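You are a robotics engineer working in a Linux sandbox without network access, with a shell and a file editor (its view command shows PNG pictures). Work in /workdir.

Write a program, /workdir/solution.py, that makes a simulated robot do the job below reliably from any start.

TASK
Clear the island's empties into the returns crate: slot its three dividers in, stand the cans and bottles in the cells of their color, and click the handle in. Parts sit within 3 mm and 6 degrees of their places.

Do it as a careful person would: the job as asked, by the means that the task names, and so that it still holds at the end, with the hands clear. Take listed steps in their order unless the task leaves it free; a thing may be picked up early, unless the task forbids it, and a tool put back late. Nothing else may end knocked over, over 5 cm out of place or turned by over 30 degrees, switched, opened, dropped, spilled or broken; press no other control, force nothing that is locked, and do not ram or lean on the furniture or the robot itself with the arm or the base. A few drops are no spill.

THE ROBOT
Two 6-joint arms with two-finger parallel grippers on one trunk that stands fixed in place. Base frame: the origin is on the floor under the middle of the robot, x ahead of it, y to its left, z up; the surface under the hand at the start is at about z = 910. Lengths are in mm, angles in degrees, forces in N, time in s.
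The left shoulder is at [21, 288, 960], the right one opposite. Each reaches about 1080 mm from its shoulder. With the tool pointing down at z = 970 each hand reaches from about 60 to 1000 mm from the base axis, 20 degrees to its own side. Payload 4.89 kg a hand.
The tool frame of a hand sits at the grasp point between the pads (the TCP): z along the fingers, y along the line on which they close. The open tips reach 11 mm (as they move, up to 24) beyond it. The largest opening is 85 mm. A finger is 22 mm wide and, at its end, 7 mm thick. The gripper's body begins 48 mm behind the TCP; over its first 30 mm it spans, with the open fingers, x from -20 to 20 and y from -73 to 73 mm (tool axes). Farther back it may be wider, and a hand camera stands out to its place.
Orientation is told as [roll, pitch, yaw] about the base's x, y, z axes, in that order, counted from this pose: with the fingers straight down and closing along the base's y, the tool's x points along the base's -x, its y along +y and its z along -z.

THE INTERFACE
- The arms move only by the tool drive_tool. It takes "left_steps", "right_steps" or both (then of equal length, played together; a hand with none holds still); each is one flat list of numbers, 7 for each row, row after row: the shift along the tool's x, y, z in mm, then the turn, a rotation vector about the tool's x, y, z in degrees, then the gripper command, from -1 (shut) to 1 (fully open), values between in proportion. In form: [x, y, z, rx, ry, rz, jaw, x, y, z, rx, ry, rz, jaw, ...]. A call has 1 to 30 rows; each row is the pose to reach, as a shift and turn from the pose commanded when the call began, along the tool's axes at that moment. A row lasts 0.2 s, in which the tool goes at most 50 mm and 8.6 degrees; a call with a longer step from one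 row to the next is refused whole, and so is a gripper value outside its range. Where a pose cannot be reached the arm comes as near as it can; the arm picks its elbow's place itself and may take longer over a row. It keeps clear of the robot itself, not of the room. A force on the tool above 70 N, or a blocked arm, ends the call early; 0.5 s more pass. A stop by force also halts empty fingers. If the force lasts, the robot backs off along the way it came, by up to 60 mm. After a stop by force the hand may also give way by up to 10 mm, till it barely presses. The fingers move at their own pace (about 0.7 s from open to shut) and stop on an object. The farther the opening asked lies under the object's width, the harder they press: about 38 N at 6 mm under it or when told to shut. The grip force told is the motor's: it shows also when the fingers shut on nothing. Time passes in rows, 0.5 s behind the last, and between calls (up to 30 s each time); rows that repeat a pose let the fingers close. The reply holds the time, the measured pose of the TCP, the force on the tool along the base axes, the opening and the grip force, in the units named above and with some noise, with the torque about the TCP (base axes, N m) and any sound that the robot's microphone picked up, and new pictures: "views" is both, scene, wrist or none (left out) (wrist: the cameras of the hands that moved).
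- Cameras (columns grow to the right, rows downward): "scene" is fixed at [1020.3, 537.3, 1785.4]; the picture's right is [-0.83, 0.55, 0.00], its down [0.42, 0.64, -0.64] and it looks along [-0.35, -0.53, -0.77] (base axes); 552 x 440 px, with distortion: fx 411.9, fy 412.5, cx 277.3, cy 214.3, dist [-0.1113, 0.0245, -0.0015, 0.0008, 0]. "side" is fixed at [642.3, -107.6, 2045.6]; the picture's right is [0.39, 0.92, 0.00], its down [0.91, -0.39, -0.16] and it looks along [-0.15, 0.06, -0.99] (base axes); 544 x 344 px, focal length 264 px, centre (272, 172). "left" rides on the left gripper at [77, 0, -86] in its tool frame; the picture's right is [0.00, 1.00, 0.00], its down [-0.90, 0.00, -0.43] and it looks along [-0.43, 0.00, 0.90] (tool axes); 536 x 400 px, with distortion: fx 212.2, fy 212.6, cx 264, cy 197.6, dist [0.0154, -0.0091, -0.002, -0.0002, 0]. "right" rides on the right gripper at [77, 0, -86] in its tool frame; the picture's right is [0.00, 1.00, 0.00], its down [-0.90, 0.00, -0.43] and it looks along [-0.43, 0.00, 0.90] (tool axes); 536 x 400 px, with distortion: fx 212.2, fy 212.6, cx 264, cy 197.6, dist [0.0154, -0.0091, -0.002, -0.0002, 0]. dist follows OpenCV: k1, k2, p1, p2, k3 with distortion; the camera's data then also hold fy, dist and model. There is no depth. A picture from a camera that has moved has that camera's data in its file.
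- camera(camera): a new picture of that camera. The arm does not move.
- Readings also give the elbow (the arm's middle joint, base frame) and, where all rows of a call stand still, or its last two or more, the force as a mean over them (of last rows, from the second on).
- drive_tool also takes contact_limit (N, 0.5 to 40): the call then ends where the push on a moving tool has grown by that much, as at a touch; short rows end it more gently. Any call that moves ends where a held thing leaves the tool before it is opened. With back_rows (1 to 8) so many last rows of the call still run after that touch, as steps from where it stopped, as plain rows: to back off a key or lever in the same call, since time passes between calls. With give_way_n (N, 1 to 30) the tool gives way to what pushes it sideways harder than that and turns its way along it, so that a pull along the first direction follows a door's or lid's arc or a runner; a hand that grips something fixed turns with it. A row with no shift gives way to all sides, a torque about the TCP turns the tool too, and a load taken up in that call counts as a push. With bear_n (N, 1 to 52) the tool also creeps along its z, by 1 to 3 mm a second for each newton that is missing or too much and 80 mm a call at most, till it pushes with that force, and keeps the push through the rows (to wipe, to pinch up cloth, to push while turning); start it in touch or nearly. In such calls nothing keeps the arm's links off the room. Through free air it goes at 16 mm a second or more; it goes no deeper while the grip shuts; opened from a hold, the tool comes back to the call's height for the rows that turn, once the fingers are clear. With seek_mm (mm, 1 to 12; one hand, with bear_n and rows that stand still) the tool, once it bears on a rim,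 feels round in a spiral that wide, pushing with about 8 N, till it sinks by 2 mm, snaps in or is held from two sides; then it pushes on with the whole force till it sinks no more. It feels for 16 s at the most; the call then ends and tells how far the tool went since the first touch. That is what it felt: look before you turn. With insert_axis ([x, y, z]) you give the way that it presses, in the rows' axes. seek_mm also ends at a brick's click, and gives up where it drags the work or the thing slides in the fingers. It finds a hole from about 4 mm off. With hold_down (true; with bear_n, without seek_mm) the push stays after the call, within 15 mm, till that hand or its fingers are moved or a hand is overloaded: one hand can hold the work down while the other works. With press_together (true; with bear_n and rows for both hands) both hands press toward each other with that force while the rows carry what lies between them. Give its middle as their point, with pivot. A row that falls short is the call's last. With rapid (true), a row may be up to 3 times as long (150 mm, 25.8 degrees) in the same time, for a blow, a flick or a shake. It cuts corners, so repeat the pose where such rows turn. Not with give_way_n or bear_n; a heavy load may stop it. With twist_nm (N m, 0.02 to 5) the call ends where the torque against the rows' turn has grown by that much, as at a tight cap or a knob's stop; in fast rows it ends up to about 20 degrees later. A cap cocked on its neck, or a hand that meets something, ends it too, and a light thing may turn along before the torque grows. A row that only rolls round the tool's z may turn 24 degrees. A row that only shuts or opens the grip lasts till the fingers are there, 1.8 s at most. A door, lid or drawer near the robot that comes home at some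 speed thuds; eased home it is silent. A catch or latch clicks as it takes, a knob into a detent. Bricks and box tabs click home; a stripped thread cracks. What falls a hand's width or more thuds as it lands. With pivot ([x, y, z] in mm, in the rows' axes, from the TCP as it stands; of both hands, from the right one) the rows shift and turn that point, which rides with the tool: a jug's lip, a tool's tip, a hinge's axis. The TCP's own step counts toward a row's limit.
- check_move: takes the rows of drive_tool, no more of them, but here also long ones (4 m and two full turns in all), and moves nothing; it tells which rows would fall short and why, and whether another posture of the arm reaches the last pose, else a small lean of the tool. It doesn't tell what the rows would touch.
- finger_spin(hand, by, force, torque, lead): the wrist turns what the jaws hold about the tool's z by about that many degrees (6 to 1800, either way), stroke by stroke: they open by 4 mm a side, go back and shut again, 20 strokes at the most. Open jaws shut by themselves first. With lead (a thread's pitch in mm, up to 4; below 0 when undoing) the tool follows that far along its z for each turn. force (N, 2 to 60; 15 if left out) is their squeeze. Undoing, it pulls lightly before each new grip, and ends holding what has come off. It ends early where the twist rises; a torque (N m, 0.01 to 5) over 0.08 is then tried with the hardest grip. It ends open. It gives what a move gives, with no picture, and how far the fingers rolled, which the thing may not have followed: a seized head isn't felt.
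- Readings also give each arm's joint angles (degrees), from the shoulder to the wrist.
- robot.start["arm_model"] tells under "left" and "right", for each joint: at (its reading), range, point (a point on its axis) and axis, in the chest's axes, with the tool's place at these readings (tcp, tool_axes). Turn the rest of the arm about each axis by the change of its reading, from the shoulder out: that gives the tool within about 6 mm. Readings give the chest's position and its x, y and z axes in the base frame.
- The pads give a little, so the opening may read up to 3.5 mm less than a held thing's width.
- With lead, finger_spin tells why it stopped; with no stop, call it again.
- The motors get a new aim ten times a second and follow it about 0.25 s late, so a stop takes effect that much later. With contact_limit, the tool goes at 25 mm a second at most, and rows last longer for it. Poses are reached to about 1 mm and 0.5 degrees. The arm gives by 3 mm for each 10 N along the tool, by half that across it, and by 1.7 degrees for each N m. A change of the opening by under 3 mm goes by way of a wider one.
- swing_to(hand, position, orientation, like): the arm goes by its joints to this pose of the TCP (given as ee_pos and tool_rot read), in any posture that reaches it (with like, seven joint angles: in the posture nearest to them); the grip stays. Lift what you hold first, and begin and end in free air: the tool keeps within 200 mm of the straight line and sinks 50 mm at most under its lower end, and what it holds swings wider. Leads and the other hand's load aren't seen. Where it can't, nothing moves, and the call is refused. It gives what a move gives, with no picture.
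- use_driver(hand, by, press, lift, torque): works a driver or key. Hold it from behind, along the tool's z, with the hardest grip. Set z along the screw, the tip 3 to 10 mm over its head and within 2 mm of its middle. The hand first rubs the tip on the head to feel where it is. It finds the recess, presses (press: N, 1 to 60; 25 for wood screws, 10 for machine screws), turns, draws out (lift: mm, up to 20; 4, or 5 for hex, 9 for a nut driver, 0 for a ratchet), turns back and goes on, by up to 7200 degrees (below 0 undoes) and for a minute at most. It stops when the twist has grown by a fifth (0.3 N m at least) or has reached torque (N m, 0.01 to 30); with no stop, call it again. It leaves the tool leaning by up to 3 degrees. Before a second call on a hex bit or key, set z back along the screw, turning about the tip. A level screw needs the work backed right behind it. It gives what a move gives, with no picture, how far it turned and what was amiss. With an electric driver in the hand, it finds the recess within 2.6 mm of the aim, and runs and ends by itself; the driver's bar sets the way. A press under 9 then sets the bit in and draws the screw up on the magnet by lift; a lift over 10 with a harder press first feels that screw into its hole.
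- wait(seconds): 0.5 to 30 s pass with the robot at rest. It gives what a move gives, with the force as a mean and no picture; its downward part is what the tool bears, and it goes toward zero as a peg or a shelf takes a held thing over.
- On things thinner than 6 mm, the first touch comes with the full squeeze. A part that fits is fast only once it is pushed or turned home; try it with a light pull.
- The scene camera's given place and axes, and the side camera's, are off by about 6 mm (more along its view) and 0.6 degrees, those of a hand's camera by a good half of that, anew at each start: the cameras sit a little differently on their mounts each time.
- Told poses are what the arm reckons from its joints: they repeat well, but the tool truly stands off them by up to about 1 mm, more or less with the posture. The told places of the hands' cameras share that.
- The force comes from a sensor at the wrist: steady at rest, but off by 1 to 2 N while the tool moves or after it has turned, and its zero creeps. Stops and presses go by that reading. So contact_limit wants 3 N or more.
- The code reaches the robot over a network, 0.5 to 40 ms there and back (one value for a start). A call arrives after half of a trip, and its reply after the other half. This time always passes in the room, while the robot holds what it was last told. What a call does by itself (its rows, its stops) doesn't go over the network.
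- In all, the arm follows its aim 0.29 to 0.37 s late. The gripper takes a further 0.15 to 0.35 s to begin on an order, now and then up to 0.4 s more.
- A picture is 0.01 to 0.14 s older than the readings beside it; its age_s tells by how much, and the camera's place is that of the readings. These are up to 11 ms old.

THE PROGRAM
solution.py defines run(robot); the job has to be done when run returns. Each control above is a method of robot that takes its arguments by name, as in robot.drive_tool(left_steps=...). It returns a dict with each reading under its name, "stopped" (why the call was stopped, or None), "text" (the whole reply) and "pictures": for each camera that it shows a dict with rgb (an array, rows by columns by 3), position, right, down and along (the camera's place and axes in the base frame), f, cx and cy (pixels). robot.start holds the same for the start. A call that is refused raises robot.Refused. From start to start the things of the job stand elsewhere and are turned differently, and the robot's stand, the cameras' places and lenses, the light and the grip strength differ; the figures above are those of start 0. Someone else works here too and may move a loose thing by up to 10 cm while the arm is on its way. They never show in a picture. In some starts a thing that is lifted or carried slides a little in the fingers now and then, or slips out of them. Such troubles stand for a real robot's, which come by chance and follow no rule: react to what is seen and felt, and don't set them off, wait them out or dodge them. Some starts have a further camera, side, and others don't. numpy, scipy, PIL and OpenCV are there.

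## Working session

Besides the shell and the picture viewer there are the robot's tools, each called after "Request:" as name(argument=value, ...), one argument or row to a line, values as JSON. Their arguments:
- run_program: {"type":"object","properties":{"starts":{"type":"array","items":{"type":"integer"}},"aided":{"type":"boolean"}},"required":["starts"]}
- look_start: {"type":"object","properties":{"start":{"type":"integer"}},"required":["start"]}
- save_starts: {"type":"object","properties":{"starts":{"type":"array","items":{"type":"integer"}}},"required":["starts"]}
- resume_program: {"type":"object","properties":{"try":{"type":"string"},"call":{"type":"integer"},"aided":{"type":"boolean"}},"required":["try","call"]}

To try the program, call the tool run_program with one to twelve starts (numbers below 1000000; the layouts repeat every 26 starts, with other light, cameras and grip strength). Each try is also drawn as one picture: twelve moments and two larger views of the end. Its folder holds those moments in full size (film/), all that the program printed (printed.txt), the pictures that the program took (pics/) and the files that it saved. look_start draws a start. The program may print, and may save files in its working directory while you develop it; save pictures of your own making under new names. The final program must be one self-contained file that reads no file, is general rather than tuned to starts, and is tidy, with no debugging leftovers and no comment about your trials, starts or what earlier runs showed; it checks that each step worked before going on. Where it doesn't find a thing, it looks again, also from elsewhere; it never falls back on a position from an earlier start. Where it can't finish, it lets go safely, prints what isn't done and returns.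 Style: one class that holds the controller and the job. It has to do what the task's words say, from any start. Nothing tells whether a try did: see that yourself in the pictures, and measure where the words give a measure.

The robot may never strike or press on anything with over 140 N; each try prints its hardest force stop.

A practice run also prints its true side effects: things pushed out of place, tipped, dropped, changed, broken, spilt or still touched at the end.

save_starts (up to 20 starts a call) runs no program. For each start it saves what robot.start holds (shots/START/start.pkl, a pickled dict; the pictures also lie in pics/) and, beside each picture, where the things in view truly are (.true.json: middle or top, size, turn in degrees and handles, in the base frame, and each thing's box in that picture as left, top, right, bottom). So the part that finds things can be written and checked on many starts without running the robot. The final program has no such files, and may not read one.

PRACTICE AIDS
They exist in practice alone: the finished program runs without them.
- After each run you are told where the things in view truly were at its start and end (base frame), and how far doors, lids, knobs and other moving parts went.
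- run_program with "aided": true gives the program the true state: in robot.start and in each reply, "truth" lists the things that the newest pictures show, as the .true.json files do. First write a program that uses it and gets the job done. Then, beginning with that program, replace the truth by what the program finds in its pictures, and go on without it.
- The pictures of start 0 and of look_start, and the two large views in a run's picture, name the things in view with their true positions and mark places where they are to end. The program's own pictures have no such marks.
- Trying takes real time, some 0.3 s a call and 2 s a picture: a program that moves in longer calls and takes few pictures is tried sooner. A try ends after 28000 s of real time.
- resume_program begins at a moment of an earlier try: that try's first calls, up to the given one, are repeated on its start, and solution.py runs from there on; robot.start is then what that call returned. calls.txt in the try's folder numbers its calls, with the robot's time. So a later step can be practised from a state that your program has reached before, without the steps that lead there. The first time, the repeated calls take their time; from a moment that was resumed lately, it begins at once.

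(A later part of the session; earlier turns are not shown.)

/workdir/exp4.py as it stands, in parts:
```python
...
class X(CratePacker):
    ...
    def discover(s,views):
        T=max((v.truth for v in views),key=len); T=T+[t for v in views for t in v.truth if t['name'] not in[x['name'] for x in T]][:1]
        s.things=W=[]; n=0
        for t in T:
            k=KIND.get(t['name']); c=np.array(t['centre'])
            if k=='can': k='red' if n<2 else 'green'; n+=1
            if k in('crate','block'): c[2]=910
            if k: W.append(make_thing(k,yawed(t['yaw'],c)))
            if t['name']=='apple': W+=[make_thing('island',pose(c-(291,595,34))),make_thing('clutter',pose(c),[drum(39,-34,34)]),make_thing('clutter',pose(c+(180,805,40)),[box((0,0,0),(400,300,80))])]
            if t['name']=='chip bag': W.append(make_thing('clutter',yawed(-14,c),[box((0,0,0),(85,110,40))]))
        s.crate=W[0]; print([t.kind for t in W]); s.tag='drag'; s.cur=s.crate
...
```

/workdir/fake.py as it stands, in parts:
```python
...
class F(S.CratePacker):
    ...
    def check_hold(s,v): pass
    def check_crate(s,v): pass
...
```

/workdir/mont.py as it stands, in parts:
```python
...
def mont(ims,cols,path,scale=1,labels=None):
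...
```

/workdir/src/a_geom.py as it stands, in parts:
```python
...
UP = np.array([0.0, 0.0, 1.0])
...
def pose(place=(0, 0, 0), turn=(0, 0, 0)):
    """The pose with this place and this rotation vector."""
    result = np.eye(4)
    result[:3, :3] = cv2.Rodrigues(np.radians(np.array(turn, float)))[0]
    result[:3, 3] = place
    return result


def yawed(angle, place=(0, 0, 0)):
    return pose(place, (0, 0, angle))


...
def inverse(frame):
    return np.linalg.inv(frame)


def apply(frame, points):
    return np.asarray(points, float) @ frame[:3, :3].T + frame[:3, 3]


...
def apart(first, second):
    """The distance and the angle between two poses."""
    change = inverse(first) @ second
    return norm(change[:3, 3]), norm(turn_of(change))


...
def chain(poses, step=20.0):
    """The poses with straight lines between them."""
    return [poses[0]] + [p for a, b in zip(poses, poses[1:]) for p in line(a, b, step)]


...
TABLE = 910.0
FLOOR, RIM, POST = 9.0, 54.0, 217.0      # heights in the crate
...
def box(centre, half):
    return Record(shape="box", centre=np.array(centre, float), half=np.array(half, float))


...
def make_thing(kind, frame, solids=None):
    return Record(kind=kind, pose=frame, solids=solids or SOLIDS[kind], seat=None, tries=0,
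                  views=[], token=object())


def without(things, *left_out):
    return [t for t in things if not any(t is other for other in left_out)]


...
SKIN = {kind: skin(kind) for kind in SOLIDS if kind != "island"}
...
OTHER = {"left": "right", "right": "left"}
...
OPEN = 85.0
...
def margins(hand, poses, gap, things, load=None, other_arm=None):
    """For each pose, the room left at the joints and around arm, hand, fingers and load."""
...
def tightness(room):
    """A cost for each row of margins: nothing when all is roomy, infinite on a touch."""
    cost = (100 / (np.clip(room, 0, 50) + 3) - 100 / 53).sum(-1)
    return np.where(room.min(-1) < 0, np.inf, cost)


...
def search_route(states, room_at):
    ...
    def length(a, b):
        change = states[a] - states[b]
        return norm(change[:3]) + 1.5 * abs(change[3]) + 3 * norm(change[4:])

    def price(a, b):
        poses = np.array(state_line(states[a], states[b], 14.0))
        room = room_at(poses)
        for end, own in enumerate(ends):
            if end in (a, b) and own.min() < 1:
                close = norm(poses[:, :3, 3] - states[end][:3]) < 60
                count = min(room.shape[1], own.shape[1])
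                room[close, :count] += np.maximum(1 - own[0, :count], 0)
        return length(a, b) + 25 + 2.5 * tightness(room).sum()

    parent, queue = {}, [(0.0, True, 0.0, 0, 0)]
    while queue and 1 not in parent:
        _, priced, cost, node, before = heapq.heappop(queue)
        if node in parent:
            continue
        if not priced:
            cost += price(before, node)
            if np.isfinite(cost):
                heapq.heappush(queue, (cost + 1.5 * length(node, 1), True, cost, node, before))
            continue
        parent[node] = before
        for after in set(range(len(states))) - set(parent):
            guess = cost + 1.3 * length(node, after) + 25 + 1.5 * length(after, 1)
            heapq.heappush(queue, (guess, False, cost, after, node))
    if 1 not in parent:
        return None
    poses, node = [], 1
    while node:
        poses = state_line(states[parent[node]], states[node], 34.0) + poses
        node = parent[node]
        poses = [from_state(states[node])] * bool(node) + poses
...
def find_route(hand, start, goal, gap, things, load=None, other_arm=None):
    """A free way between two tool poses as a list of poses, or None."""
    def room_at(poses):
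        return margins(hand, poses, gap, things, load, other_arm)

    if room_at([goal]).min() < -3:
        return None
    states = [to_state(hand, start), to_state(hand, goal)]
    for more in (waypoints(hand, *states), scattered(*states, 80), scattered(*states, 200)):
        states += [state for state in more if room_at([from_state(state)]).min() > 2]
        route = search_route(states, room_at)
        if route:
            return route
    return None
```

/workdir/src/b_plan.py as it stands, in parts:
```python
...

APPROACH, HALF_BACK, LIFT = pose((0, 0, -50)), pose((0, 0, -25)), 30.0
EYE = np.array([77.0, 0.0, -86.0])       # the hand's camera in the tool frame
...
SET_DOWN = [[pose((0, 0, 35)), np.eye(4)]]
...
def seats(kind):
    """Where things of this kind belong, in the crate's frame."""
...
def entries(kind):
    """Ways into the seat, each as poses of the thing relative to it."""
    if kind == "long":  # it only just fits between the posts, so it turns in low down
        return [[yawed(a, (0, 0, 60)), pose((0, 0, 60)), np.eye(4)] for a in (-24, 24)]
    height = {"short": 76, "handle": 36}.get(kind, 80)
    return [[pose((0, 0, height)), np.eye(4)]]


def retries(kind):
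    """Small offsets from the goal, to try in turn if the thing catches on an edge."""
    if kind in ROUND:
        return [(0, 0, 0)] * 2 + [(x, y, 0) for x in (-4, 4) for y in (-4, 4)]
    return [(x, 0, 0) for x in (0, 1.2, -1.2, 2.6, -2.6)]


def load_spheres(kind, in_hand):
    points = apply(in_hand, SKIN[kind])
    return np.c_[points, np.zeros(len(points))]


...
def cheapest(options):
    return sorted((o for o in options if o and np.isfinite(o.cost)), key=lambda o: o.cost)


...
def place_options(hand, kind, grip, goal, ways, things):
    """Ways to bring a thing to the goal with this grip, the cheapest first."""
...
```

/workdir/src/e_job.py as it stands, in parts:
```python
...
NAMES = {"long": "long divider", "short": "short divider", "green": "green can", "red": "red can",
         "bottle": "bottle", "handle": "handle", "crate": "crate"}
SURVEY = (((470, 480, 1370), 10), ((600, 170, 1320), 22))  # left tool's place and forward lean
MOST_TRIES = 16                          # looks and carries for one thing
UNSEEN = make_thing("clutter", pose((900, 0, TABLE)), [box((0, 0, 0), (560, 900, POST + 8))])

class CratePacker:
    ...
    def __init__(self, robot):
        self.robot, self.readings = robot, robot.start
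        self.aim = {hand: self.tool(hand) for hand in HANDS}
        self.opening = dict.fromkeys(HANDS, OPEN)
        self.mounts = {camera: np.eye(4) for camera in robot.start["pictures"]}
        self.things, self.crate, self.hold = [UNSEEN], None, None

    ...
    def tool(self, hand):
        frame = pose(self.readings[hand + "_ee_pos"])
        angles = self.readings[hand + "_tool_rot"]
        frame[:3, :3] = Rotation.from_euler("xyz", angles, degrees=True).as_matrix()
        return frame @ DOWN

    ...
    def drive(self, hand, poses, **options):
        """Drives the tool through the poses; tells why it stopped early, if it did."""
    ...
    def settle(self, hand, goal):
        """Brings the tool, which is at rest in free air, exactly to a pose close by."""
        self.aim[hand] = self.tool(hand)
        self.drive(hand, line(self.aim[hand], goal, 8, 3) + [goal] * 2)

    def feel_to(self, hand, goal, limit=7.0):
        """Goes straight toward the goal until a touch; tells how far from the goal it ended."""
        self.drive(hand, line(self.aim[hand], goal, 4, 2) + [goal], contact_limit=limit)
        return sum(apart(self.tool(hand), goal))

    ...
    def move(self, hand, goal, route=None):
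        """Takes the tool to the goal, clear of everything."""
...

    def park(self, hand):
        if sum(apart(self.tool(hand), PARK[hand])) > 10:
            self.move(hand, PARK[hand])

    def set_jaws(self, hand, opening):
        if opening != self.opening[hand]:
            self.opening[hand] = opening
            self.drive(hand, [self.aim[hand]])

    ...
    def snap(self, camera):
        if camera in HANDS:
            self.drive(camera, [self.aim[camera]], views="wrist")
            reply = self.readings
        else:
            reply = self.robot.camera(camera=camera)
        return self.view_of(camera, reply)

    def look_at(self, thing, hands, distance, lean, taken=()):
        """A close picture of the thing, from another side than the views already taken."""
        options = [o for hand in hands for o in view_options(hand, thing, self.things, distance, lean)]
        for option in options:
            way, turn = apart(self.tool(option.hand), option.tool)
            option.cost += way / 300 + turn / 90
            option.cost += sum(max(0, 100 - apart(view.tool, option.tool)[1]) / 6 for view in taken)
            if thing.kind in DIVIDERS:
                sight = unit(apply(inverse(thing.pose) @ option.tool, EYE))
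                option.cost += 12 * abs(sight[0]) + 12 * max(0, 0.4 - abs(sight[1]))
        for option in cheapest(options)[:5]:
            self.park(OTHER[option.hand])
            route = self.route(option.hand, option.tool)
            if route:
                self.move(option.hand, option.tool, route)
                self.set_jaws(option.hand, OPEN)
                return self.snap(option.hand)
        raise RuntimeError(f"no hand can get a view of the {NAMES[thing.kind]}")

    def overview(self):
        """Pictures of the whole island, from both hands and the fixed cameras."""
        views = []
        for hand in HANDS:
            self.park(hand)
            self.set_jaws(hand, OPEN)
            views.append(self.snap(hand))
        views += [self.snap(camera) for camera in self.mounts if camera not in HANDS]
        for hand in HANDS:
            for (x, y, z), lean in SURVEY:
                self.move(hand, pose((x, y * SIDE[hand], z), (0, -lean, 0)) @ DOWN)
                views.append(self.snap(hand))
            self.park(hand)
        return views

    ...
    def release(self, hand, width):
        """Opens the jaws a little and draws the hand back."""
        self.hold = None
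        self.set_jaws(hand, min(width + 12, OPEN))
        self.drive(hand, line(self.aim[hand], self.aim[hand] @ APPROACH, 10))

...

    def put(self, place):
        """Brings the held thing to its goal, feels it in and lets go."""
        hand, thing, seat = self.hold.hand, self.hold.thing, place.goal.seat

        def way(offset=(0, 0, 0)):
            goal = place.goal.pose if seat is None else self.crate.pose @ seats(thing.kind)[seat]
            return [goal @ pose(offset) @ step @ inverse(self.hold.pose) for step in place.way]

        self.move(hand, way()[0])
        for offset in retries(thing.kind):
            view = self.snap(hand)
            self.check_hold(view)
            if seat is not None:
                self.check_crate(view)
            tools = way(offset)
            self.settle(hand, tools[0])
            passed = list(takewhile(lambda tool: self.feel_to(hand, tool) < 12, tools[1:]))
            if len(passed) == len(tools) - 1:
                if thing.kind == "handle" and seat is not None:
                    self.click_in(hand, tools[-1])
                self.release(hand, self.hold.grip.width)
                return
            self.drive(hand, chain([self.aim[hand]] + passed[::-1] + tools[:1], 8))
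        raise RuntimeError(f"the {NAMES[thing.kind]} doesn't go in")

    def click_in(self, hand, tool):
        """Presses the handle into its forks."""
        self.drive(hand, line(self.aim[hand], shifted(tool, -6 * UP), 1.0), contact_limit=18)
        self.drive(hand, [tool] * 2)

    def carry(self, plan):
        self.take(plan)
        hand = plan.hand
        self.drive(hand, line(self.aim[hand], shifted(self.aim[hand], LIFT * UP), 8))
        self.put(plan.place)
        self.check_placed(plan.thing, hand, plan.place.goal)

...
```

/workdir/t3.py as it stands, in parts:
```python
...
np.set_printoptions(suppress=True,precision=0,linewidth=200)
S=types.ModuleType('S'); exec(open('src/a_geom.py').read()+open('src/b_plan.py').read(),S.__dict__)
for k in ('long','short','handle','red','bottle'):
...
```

```bash
cd /workdir && cat > ev.sh <<'EOF'
for d in runs/$1_start*; do echo "== $d"; grep -a 'EVENT\|!!!!\|Trying\|Error' $d/printed.txt | sed 's/stopped in row [0-9]* ([a-z]* hand): //; s/; the commanded pose[a-z ,'"'"']*\(got\|one\)//; s/the force on the tool changed by as much as was asked/touch/' | grep -v '^    raise' | cut -c1-170 | head -${2:-6}; done
EOF
bash ev.sh 008 5 | awk '/start22|start23/{s=1;next} /^==/{s=0} !s'; grep -h "grip 6" runs/008*/printed.txt | tr -d '\n'; grep -h "click\|pull" runs/008*/printed.txt; grep -h "done red\|done green\|done bottle" runs/008*/printed.txt | awk '{$1="";$3="";print}' | tr -d '\n'
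```

```text
== runs/008_start0
   near green off [-72.7 -61.6   0. ] -0.0 tilt 0 !!!! 
Trying again: the green can isn't where it was.
   t601.6 r hover EVENT None snap   err [-0.4  0.9  6.2] at [ 691.7   97.1 1136.5] F [-1.1, 3.2, 12.2] gap 12.0 37.8
== runs/008_start10
   t9.1 l survey EVENT the arm was blocked (upper arm on something outside) None LEANT  err [-102.  -114.3    5.7] at [ 368.   365.7 1375.7] F [-0.3, 0.1, -0.4] gap 85.2 
RuntimeError: the left hand didn't arrive: the arm was blocked (upper arm on something outside)
== runs/008_start13
   t8.5 l survey EVENT the arm was blocked (upper arm on something outside) None LEANT  err [-101.5 -113.9    6.7] at [ 368.5  366.1 1376.7] F [-0.6, 0.0, -0.1] gap 85.3 
RuntimeError: the left hand didn't arrive: the arm was blocked (upper arm on something outside)
== runs/008_start14
   done bottle off [-1.  -2.5  0. ] 0.0 tilt 0 !!!! 
   hover gap 30.0 38.5 bottle off [-2.6  0.2 -1.6] -0.0 tilt 0 !!!! 
   t592.7 r hover EVENT None snap   err [-0.8  0.3  5.6] at [ 747.2  165.  1135. ] F [0.1, 3.9, 9.2] gap 12.1 38.9
== runs/008_start15
   t9.5 l survey EVENT the arm was blocked (upper arm on something outside) None LEANT  err [-102.9 -116.3    6.1] at [ 367.1  363.7 1376.1] F [-0.2, -0.3, 0.1] gap 85.2 
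RuntimeError: the left hand didn't arrive: the arm was blocked (upper arm on something outside)
== runs/008_start19
   hover gap 5.3 22.8 short off [ 0.2 -0.6 -4.1] 0.2 tilt 3 !!!! 
   crate crate off [ 87.  -13.7   0. ] 2.0 tilt 0 !!!! 
   t350.4 r hover EVENT None None  REACH err [-2.8 -9.3 -1.5] at [ 754.4  210.1 1053.7] F [-1.1, 4.7, -5.3] gap 5.3 23.8
   t353.2 r hover EVENT touch None   err [-2.3 -9.2 42.3] at [ 754.9  210.2 1021.5] F [-0.3, -0.7, -0.4] gap 5.3 23.5
   t354.8 r hover EVENT None None  REACH err [ -2.1  -4.8 -13.6] at [ 755.1  214.6 1041.6] F [0.3, -2.3, -1.1] gap 5.3 23.5
== runs/008_start2
   t8.6 l survey EVENT the arm was blocked (upper arm on something outside) None LEANT  err [-102.6 -115.4    6.8] at [ 367.4  364.6 1376.8] F [-0.3, 0.5, -0.6] gap 85.1 
RuntimeError: the left hand didn't arrive: the arm was blocked (upper arm on something outside)
== runs/008_start42
   done bottle off [-1.3 -2.3  0. ] -0.0 tilt 0 !!!! 
   hover gap 12.6 28.4 handle off [-0.9  1.3 -1.3] -0.0 tilt 9 !!!! 
   t546.8 r hover EVENT touch None   err [ 1.   0.3 20. ] at [ 752.4 -210.4  967. ] F [-0.5, -0.5, 0.8] gap 11.8 29.0
   hover gap 11.8 28.6 handle off [ 0.4 -1.1 -0.3] -0.0 tilt 5 !!!! 
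   t552.0 r hover EVENT touch None   err [ 0.5  0.  19.8] at [ 752.9 -210.1  966.8] F [-0.4, 0.4, 0.7] gap 11.8 28.5
== runs/008_start8
   hover gap 12.3 41.1 handle off [ 0.8  1.7 -2.5] -1.1 tilt 6 !!!! 
   t554.6 r hover EVENT touch None   err [ 0.3  0.5 23.9] at [ 733.9 -217.   972.5] F [0.1, 0.0, 0.5] gap 12.0 40.7
   hover gap 12.0 41.2 handle off [-0.8 -1.   0.6] -1.1 tilt 3 !!!! 
   t559.6 r hover EVENT touch None   err [-0.3 -0.  23.5] at [ 734.3 -216.9  972.1] F [0.5, -0.2, 1.0] gap 12.0 40.9
   t564.7 r hover EVENT touch None   err [ 0.4 -0.3 23.5] at [ 732.9 -218.4  972.1] F [0.4, 0.2, 1.2] gap 12.0 40.6
== runs/008_start9
   crate crate off [ 88.  -14.4   0. ] 3.0 tilt 0 !!!! 
   t229.0 r hover EVENT touch None   err [ 0.6  0.3 54.1] at [ 789.1   82.1 1029.5] F [-1.5, -0.6, 1.0] gap 4.9 38.0
   crate crate off [ 89.4 -13.    0. ] 1.0 tilt 0 !!!! 
   t232.4 r hover EVENT None None  REACH err [-37.8 -75.7  -0.4] at [ 790.    86.6 1051. ] F [-1.4, -2.9, 2.0] gap 4.9 38.3
   t234.7 r hover EVENT touch None   err [-37.9 -74.9  53.8] at [ 789.9   87.4 1029.2] F [-0.7, -1.5, -0.5] gap 4.9 37.6
   grip 63.6 8.0 True   grip 64.0 9.1 True   grip 63.6 8.2 True   grip 64.0 11.1 True   grip 64.4 12.6 True   grip 64.0 4.7 True   grip 64.4 9.9 True   grip 64.4 7.4 True   grip 64.4 10.3 True   grip 64.7 10.0 True   grip 64.8 12.1 True   grip 64.8 11.2 True   grip 64.8 13.3 True   grip 64.8 13.1 True   grip 64.8 11.5 True   grip 64.4 9.9 True   grip 64.7 11.5 True   grip 63.6 4.6 True   grip 64.4 7.2 True   before click 1.2249464697658823 [-1.4, 1.0, 2.6]
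   pull 0 0.3 [-1.3, 1.7, 0.7]
   pull 1 0.4 [-0.6, 1.4, -1.6]
   pull 2 0.2 [0.8, -0.3, -5.6]
   before click 0.9533387153601325 [-0.8, 0.6, 1.7]
   pull 0 -0.4 [-2.6, 2.5, 0.4]
   pull 1 -0.3 [-1.2, -0.5, -3.5]
   pull 2 -0.0 [0.0, 0.0, -6.0]
 green  [ 0.7 -0.5 0. ] 0.0 tilt 0 green  [ 0.1 -0.7 0. ] 0.0 tilt 0 red  [0.1 0. 0. ] 0.0 tilt 0 red  [0. 0. 0.] 0.0 tilt 0 red  [ 0.4 -0.3 0. ] 0.0 tilt 0 bottle  [-0.6 -0.7 0. ] 0.0 tilt 0 bottle  [-0.1 -0. 0. ] 0.0 tilt 0 green  [ 0. -0.5 0. ] 0.0 tilt 0 green  [ 1. -1.5 0. ] 0.0 tilt 0 red  [ 1. -0.5 0. ] 0.0 tilt 0 red  [-1. -1. 0.] 0.0 tilt 0 red  [ 1. -0.5 0. ] 0.0 tilt 0 bottle  [-1. -2.5 0. ] 0.0 tilt 0 !!!! bottle  [ 0. -0.5 0. ] 0.0 tilt 0 red  [ 1. -1. 0.] 0.0 tilt 0 bottle  [1. 1. 0.] 0.0 tilt 0 green  [-1.1 -0.9 0. ] -0.0 tilt 0 green  [ 1.2 -0.1 0. ] -0.0 tilt 0 red  [ 0.4 -1.4 0. ] -0.0 tilt 0 red  [ 0.7 -0.8 0. ] -0.0 tilt 0 bottle  [-1.3 -2.3 0. ] -0.0 tilt 0 !!!! bottle  [-0.2 -0.6 0. ] -0.0 tilt 0 green  [1. 0.5 0. ] 0.0 tilt 0 green  [ 0. -0.5 0. ] 0.0 tilt 0 red  [ 0. -0.5 0. ] 0.0 tilt 0 red  [ 0. -0.5 0. ] 0.0 tilt 0 bottle  [0. 0.5 0. ] 0.0 tilt 0 bottle  [ 1. -0.5 0. ] 0.0 tilt 0
```

```bash
cd /workdir && python -c "
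import pickle; from mont import mont
import numpy as np
P=pickle.load(open('runs/008_start22/pics.pkl','rb'))
print([(i,p['tag'],p['cam'][:2]) for i,p in enumerate(P)])
sel=[p for p in P if p['tag'] in('lost','lying')][:4]
mont([(255*(p['rgb']/255)**.75).astype('uint8') for p in sel],2,'v/a.png',1,[p['cam']+' '+p['tag'] for p in sel])
"; grep -n "" runs/008_start22/calls.txt | sed -n 70,78p | cut -c1-150
```

```text
[(0, 'survey', 'sc'), (1, 'survey', 'ri'), (2, 'survey', 'le'), (3, 'survey', 'si'), (4, 'survey', 'le'), (5, 'survey', 'ri'), (6, 'survey', 'sc'), (7, 'survey', 'si'), (8, 'survey', 'le'), (9, 'survey', 'le'), (10, 'survey', 'ri'), (11, 'survey', 'ri'), (12, 'cal', 'le'), (13, 'cal', 'le'), (14, 'cal', 'le'), (15, 'fingers', 'le'), (16, 'cal', 'ri'), (17, 'cal', 'ri'), (18, 'cal', 'ri'), (19, 'fingers', 'ri'), (20, 'inspect', 'ri'), (21, 'near', 'ri'), (22, 'shut', 'ri'), (23, 'hover', 'ri'), (24, 'done', 'ri'), (25, 'inspect', 'ri'), (26, 'near', 'ri'), (27, 'shut', 'ri'), (28, 'lost', 'sc'), (29, 'lost', 'ri'), (30, 'lost', 'si'), (31, 'lying', 'ri'), (32, 'lying', 'le'), (33, 'lying', 'ri'), (34, 'lying', 'sc'), (35, 'lying', 'si'), (36, 'lying', 'le'), (37, 'lying', 'le'), (38, 'lying', 'ri'), (39, 'lying', 'ri'), (40, 'inspect', 'ri'), (41, 'near', 'ri'), (42, 'shut', 'ri'), (43, 'hover', 'ri'), (44, 'hover', 'ri'), (45, 'hover', 'ri'), (46, 'hover', 'ri'), (47, 'hover', 'ri'), (48, 'lost', 'sc'), (49, 'lost', 'ri'), (50, 'lost', 'si')]
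70:70 163.2 s camera
71:71 164.0 s drive_tool
72:72 164.0 s camera
73:73 167.8 s drive_tool
74:74 169.7 s drive_tool
75:75 170.5 s drive_tool
76:76 171.3 s drive_tool
77:77 175.8 s drive_tool
78:78 176.7 s drive_tool
```

View /workdir/v/a.png

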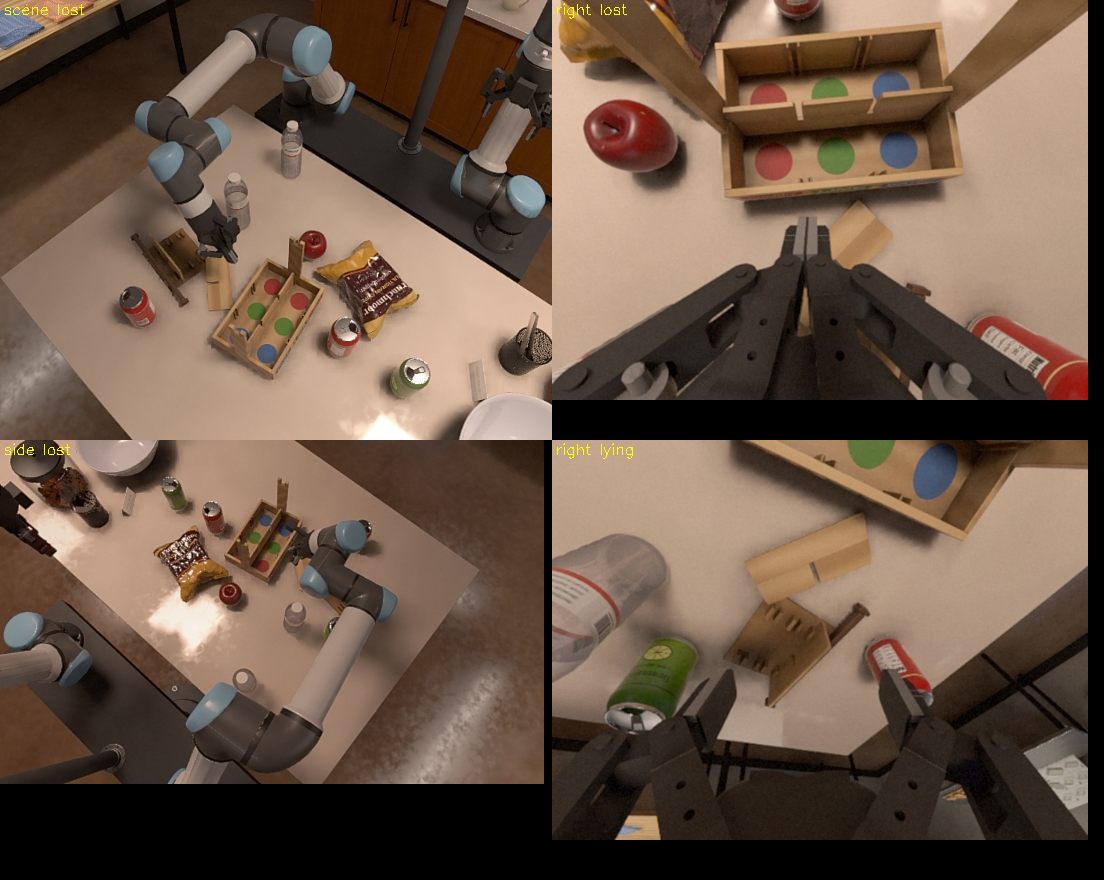

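```bash
cd /workdir && python - <<'EOF'
s=open('src/b_plan.py').read()
def rep(a,b):
    global s
    assert s.count(a)==1,(s.count(a),a)
    s=s.replace(a,b)
rep('''    points = apply(in_hand, SKIN[kind])
    return np.c_[points, np.zeros(len(points))]''','''    """Spheres all over a held thing, in the tool frame, with room for it to slide down."""
    points = apply(in_hand, SKIN[kind] - 7 * UP * (SKIN[kind][:, 2:] < 0))
    return np.c_[points, np.full(len(points), 7.0)]''')
rep("pose((0, 0, -25)), 30.0","pose((0, 0, -25)), 34.0")
open('src/b_plan.py','w').write(s)
s=open('src/a_geom.py').read()
rep("return margins(hand, poses, gap, things, load, other_arm)","return margins(hand, poses, gap, things, load, other_arm) - 3")
rep("if room_at([goal]).min() < -3:","if margins(hand, [goal], gap, things, None, other_arm).min() < -3:")
rep("25 + 2.5 * tightness","25 + 4 * tightness")
rep("states[b], 14.0))","states[b], 12.0))")
open('src/a_geom.py','w').write(s)
s=open('src/e_job.py').read()
a=s.index('    def put('); b=s.index('    def click_in')
s=s[:a]+'''    def line_up(self, goal):
        """Brings the held thing over its goal, by sight; gives the thing's poses on the way in."""
        hand, thing = self.hold.hand, self.hold.thing
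        ways = SET_DOWN if goal.seat is None else entries(thing.kind)
        for _ in range(4):
            grip = Record(pose=inverse(self.hold.pose), width=self.hold.grip.width)
            options = place_options(hand, thing.kind, grip, goal, ways, without(self.things, thing))
            for option in options:
                option.cost += min(sum(apart(self.tool(hand), option.tools[0])) / 4, 8)
            place = self.go_to_first((hand, o.tools[0], o) for o in cheapest(options)[:4])
            view = self.snap(hand)
            self.check_hold(view)
            if goal.seat is not None:
                self.check_crate(view)
                goal.pose = self.crate.pose @ seats(thing.kind)[goal.seat]
            way = goal.pose @ place.way
            if sum(apart(self.tool(hand), way[0] @ inverse(self.hold.pose))) < 8:
                return way
        raise RuntimeError(f"the {NAMES[thing.kind]} doesn't come into line")

    def put(self, goal):
        """Brings the held thing to its goal, feels it in and lets go."""
        hand, kind = self.hold.hand, self.hold.thing.kind
        for offset in retries(kind):
            tools = list(self.line_up(goal) @ pose(offset) @ inverse(self.hold.pose))
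            self.settle(hand, tools[0])
            passed = list(takewhile(lambda tool: self.feel_to(hand, tool) < 12, tools[1:]))
            if len(passed) == len(tools) - 1:
                if kind == "handle" and goal.seat is not None:
                    self.click_in(hand, tools[-1])
                self.release(hand, self.hold.grip.width)
                return
            self.drive(hand, chain([self.aim[hand]] + passed[::-1] + tools[:1], 8))
        raise RuntimeError(f"the {NAMES[kind]} doesn't go in")

'''+s[b:]
rep("self.put(plan.place)","self.put(plan.place.goal)")
rep('''    def park(self''','''    def go_to_first(self, choices):
        """Of choices (hand, tool pose, option), takes the first with a free way; gives its option."""
        for hand, goal, option in choices:
            self.park(OTHER[hand])
            route = self.route(hand, goal)
            if route:
                self.move(hand, goal, route)
                return option
        raise RuntimeError("no hand has a free way")

    def park(self''')
a=s.index('        for option in cheapest(options)[:5]:'); b=s.index('    def overview')
s=s[:a]+'''        hand = self.go_to_first((o.hand, o.tool, o) for o in cheapest(options)[:5]).hand
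        self.set_jaws(hand, OPEN)
        return self.snap(hand)

'''+s[b:]
rep("(470, 480, 1370)","(470, 340, 1370)")
rep('''UNSEEN = make_thing("clutter", pose((900, 0, TABLE)), [box((0, 0, 0), (560, 900, POST + 8))])''','''UNSEEN = [make_thing("island", pose((165, -1500, TABLE))),  # kept clear of until it has been seen
          make_thing("clutter", pose((900, 0, TABLE)), [box((0, 0, 0), (560, 900, POST + 8))])]''')
rep("[UNSEEN], None","list(UNSEEN), None")
open('src/e_job.py','w').write(s)
s=open('exp4.py').read()
rep("            if k: W.append(make_thing(k,yawed(t['yaw'],c)))","            if k and k!='block': W.append(make_thing(k,yawed(t['yaw'],c)))\n            if k=='long': W.append(make_thing('block',W[-1].pose@pose((0,-46,-39))))")
open('exp4.py','w').write(s)
EOF
export OMP_NUM_THREADS=1 OPENBLAS_NUM_THREADS=1; (timeout 570 python fake.py "[19,8,10,14,22,2]" > o0.txt 2>&1 & timeout 570 python fake.py "[9,15,23,13,16,7]" > o1.txt 2>&1; wait); cat o0.txt o1.txt;  cat src/a_geom.py src/b_plan.py src/e_job.py exp4.py > solution.py
```

```text
19 red:l+0(0)->[630. -90.] bot:l-15(1)->[480. -30.] cra:l-30(24)->[-254.  -25.] bot:r+0(36)->[ 420. -180.] lon:l-20(26) bot:l+0(46)->[420.  60.] sho:r-30(36) sho:r-20(13) gre:l-15(3) gre:l+0(3) red:l+15(8) red:l+15(12) bot:l-15(2) bot:l-15(2) han:r-40(35)->[ 630. -120.] han:l-20(13) sim 568s cpu 159s
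8 lon:r-10(12) sho:r-10(17) sho:r-10(9) gre:l-15(3) gre:l+0(2) red:l+15(8) red:l+15(15) bot:l-15(2) bot:l-30(4) han:r-40(49)->[ 630. -270.] han:l-20(13) sim 431s cpu 125s
10 lon:l-10(11) sho:l+0(17) sho:l-10(10) gre:l+0(2) gre:l-45(22) red:l+15(6) red:r-30(22)->[ 540. -300.] red:l+15(12) bot:l+0(1) bot:l+0(1) han:l+10(16) sim 408s cpu 104s
14 lon:l-10(12) sho:l+0(19) sho:l-10(13) gre:l+0(2) gre:l+0(2) red:l+15(5) red:r+60(63)->[450.  60.] red:l+15(12) bot:l-15(2) bot:l-30(4) han:r-50(16) sim 438s cpu 114s
9 lon:r-10(13) sho:l+10(22) sho:r-10(9) gre:l-15(5) gre:l-15(6) red:l-30(27) red:l+15(12) bot:l-30(8) bot:l-15(3) han:r-30(13) sim 417s cpu 232s
15 lon:l-10(11) sho:l+10(18) sho:r-10(9) gre:l+0(3) red:l-30(26) bot:l+0(1) gre:l-60(33) red:l+15(12) bot:l-15(2) han:r-50(18) sim 434s cpu 99s
23 lon:r-10(13) sho:r-10(19) sho:r-10(10) gre:l+0(2) gre:l-15(3) red:l+15(5) red:r-30(22)->[390.  30.] red:l+15(12) bot:l+0(1) bot:l-30(4) han:l-20(12) sim 442s cpu 119s
```

```bash
cd /workdir && python - <<'EOF'
s=open('src/a_geom.py').read()
def rep(a,b):
    global s
    assert s.count(a)==1,(s.count(a),a)
    s=s.replace(a,b)
rep('''    parent, queue = {}''','''    def rest(node):
        return (node != 1) * (2 * length(node, 1) + arrival)

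    arrival = 16 * tightness(np.maximum(ends[1], 1)).sum()
    parent, queue = {}''')
rep("cost + 1.5 * length(node, 1)","cost + rest(node)")
rep("25 + 1.5 * length(after, 1)","25 + rest(after)")
open('src/a_geom.py','w').write(s)
EOF
export OMP_NUM_THREADS=1 OPENBLAS_NUM_THREADS=1; (timeout 570 python fake.py "[22,2]" > o0.txt 2>&1 & timeout 570 python fake.py "[13,16]" > o1.txt 2>&1; wait); cat o0.txt o1.txt;  cat src/a_geom.py src/b_plan.py src/e_job.py exp4.py > solution.py
```

```text
22 lon:r-10(16) sho:r-30(44) sho:r-10(11) gre:l-15(3) gre:r-15(12) red:l+15(13) bot:r-45(6) red:r-45(38)->[ 750. -450.] red:r+0(28) bot:l-30(4) han:r-30(15) sim 446s cpu 118s
2 lon:r-10(12) sho:l+0(18) sho:r-10(9) gre:l+0(2) gre:l-45(10) red:l+15(7) red:l+15(18) bot:l+0(1) bot:l+0(1) han:r-30(13) sim 377s cpu 51s
13 lon:l-10(13) sho:r-10(17) sho:l-10(9) gre:l+0(2) gre:l-30(7) red:l+15(5) red:l+15(13) bot:l+0(1) bot:l+0(1) han:r-40(14) sim 400s cpu 61s
16 lon:r-10(12) sho:r-10(18) sho:r+0(10) gre:l+0(3) gre:l-15(4) red:l+15(6) red:l+15(12) bot:l-15(2) bot:l+0(1) han:r+0(43)->[ 780. -390.] han:r-20(14) sim 419s cpu 93s
```

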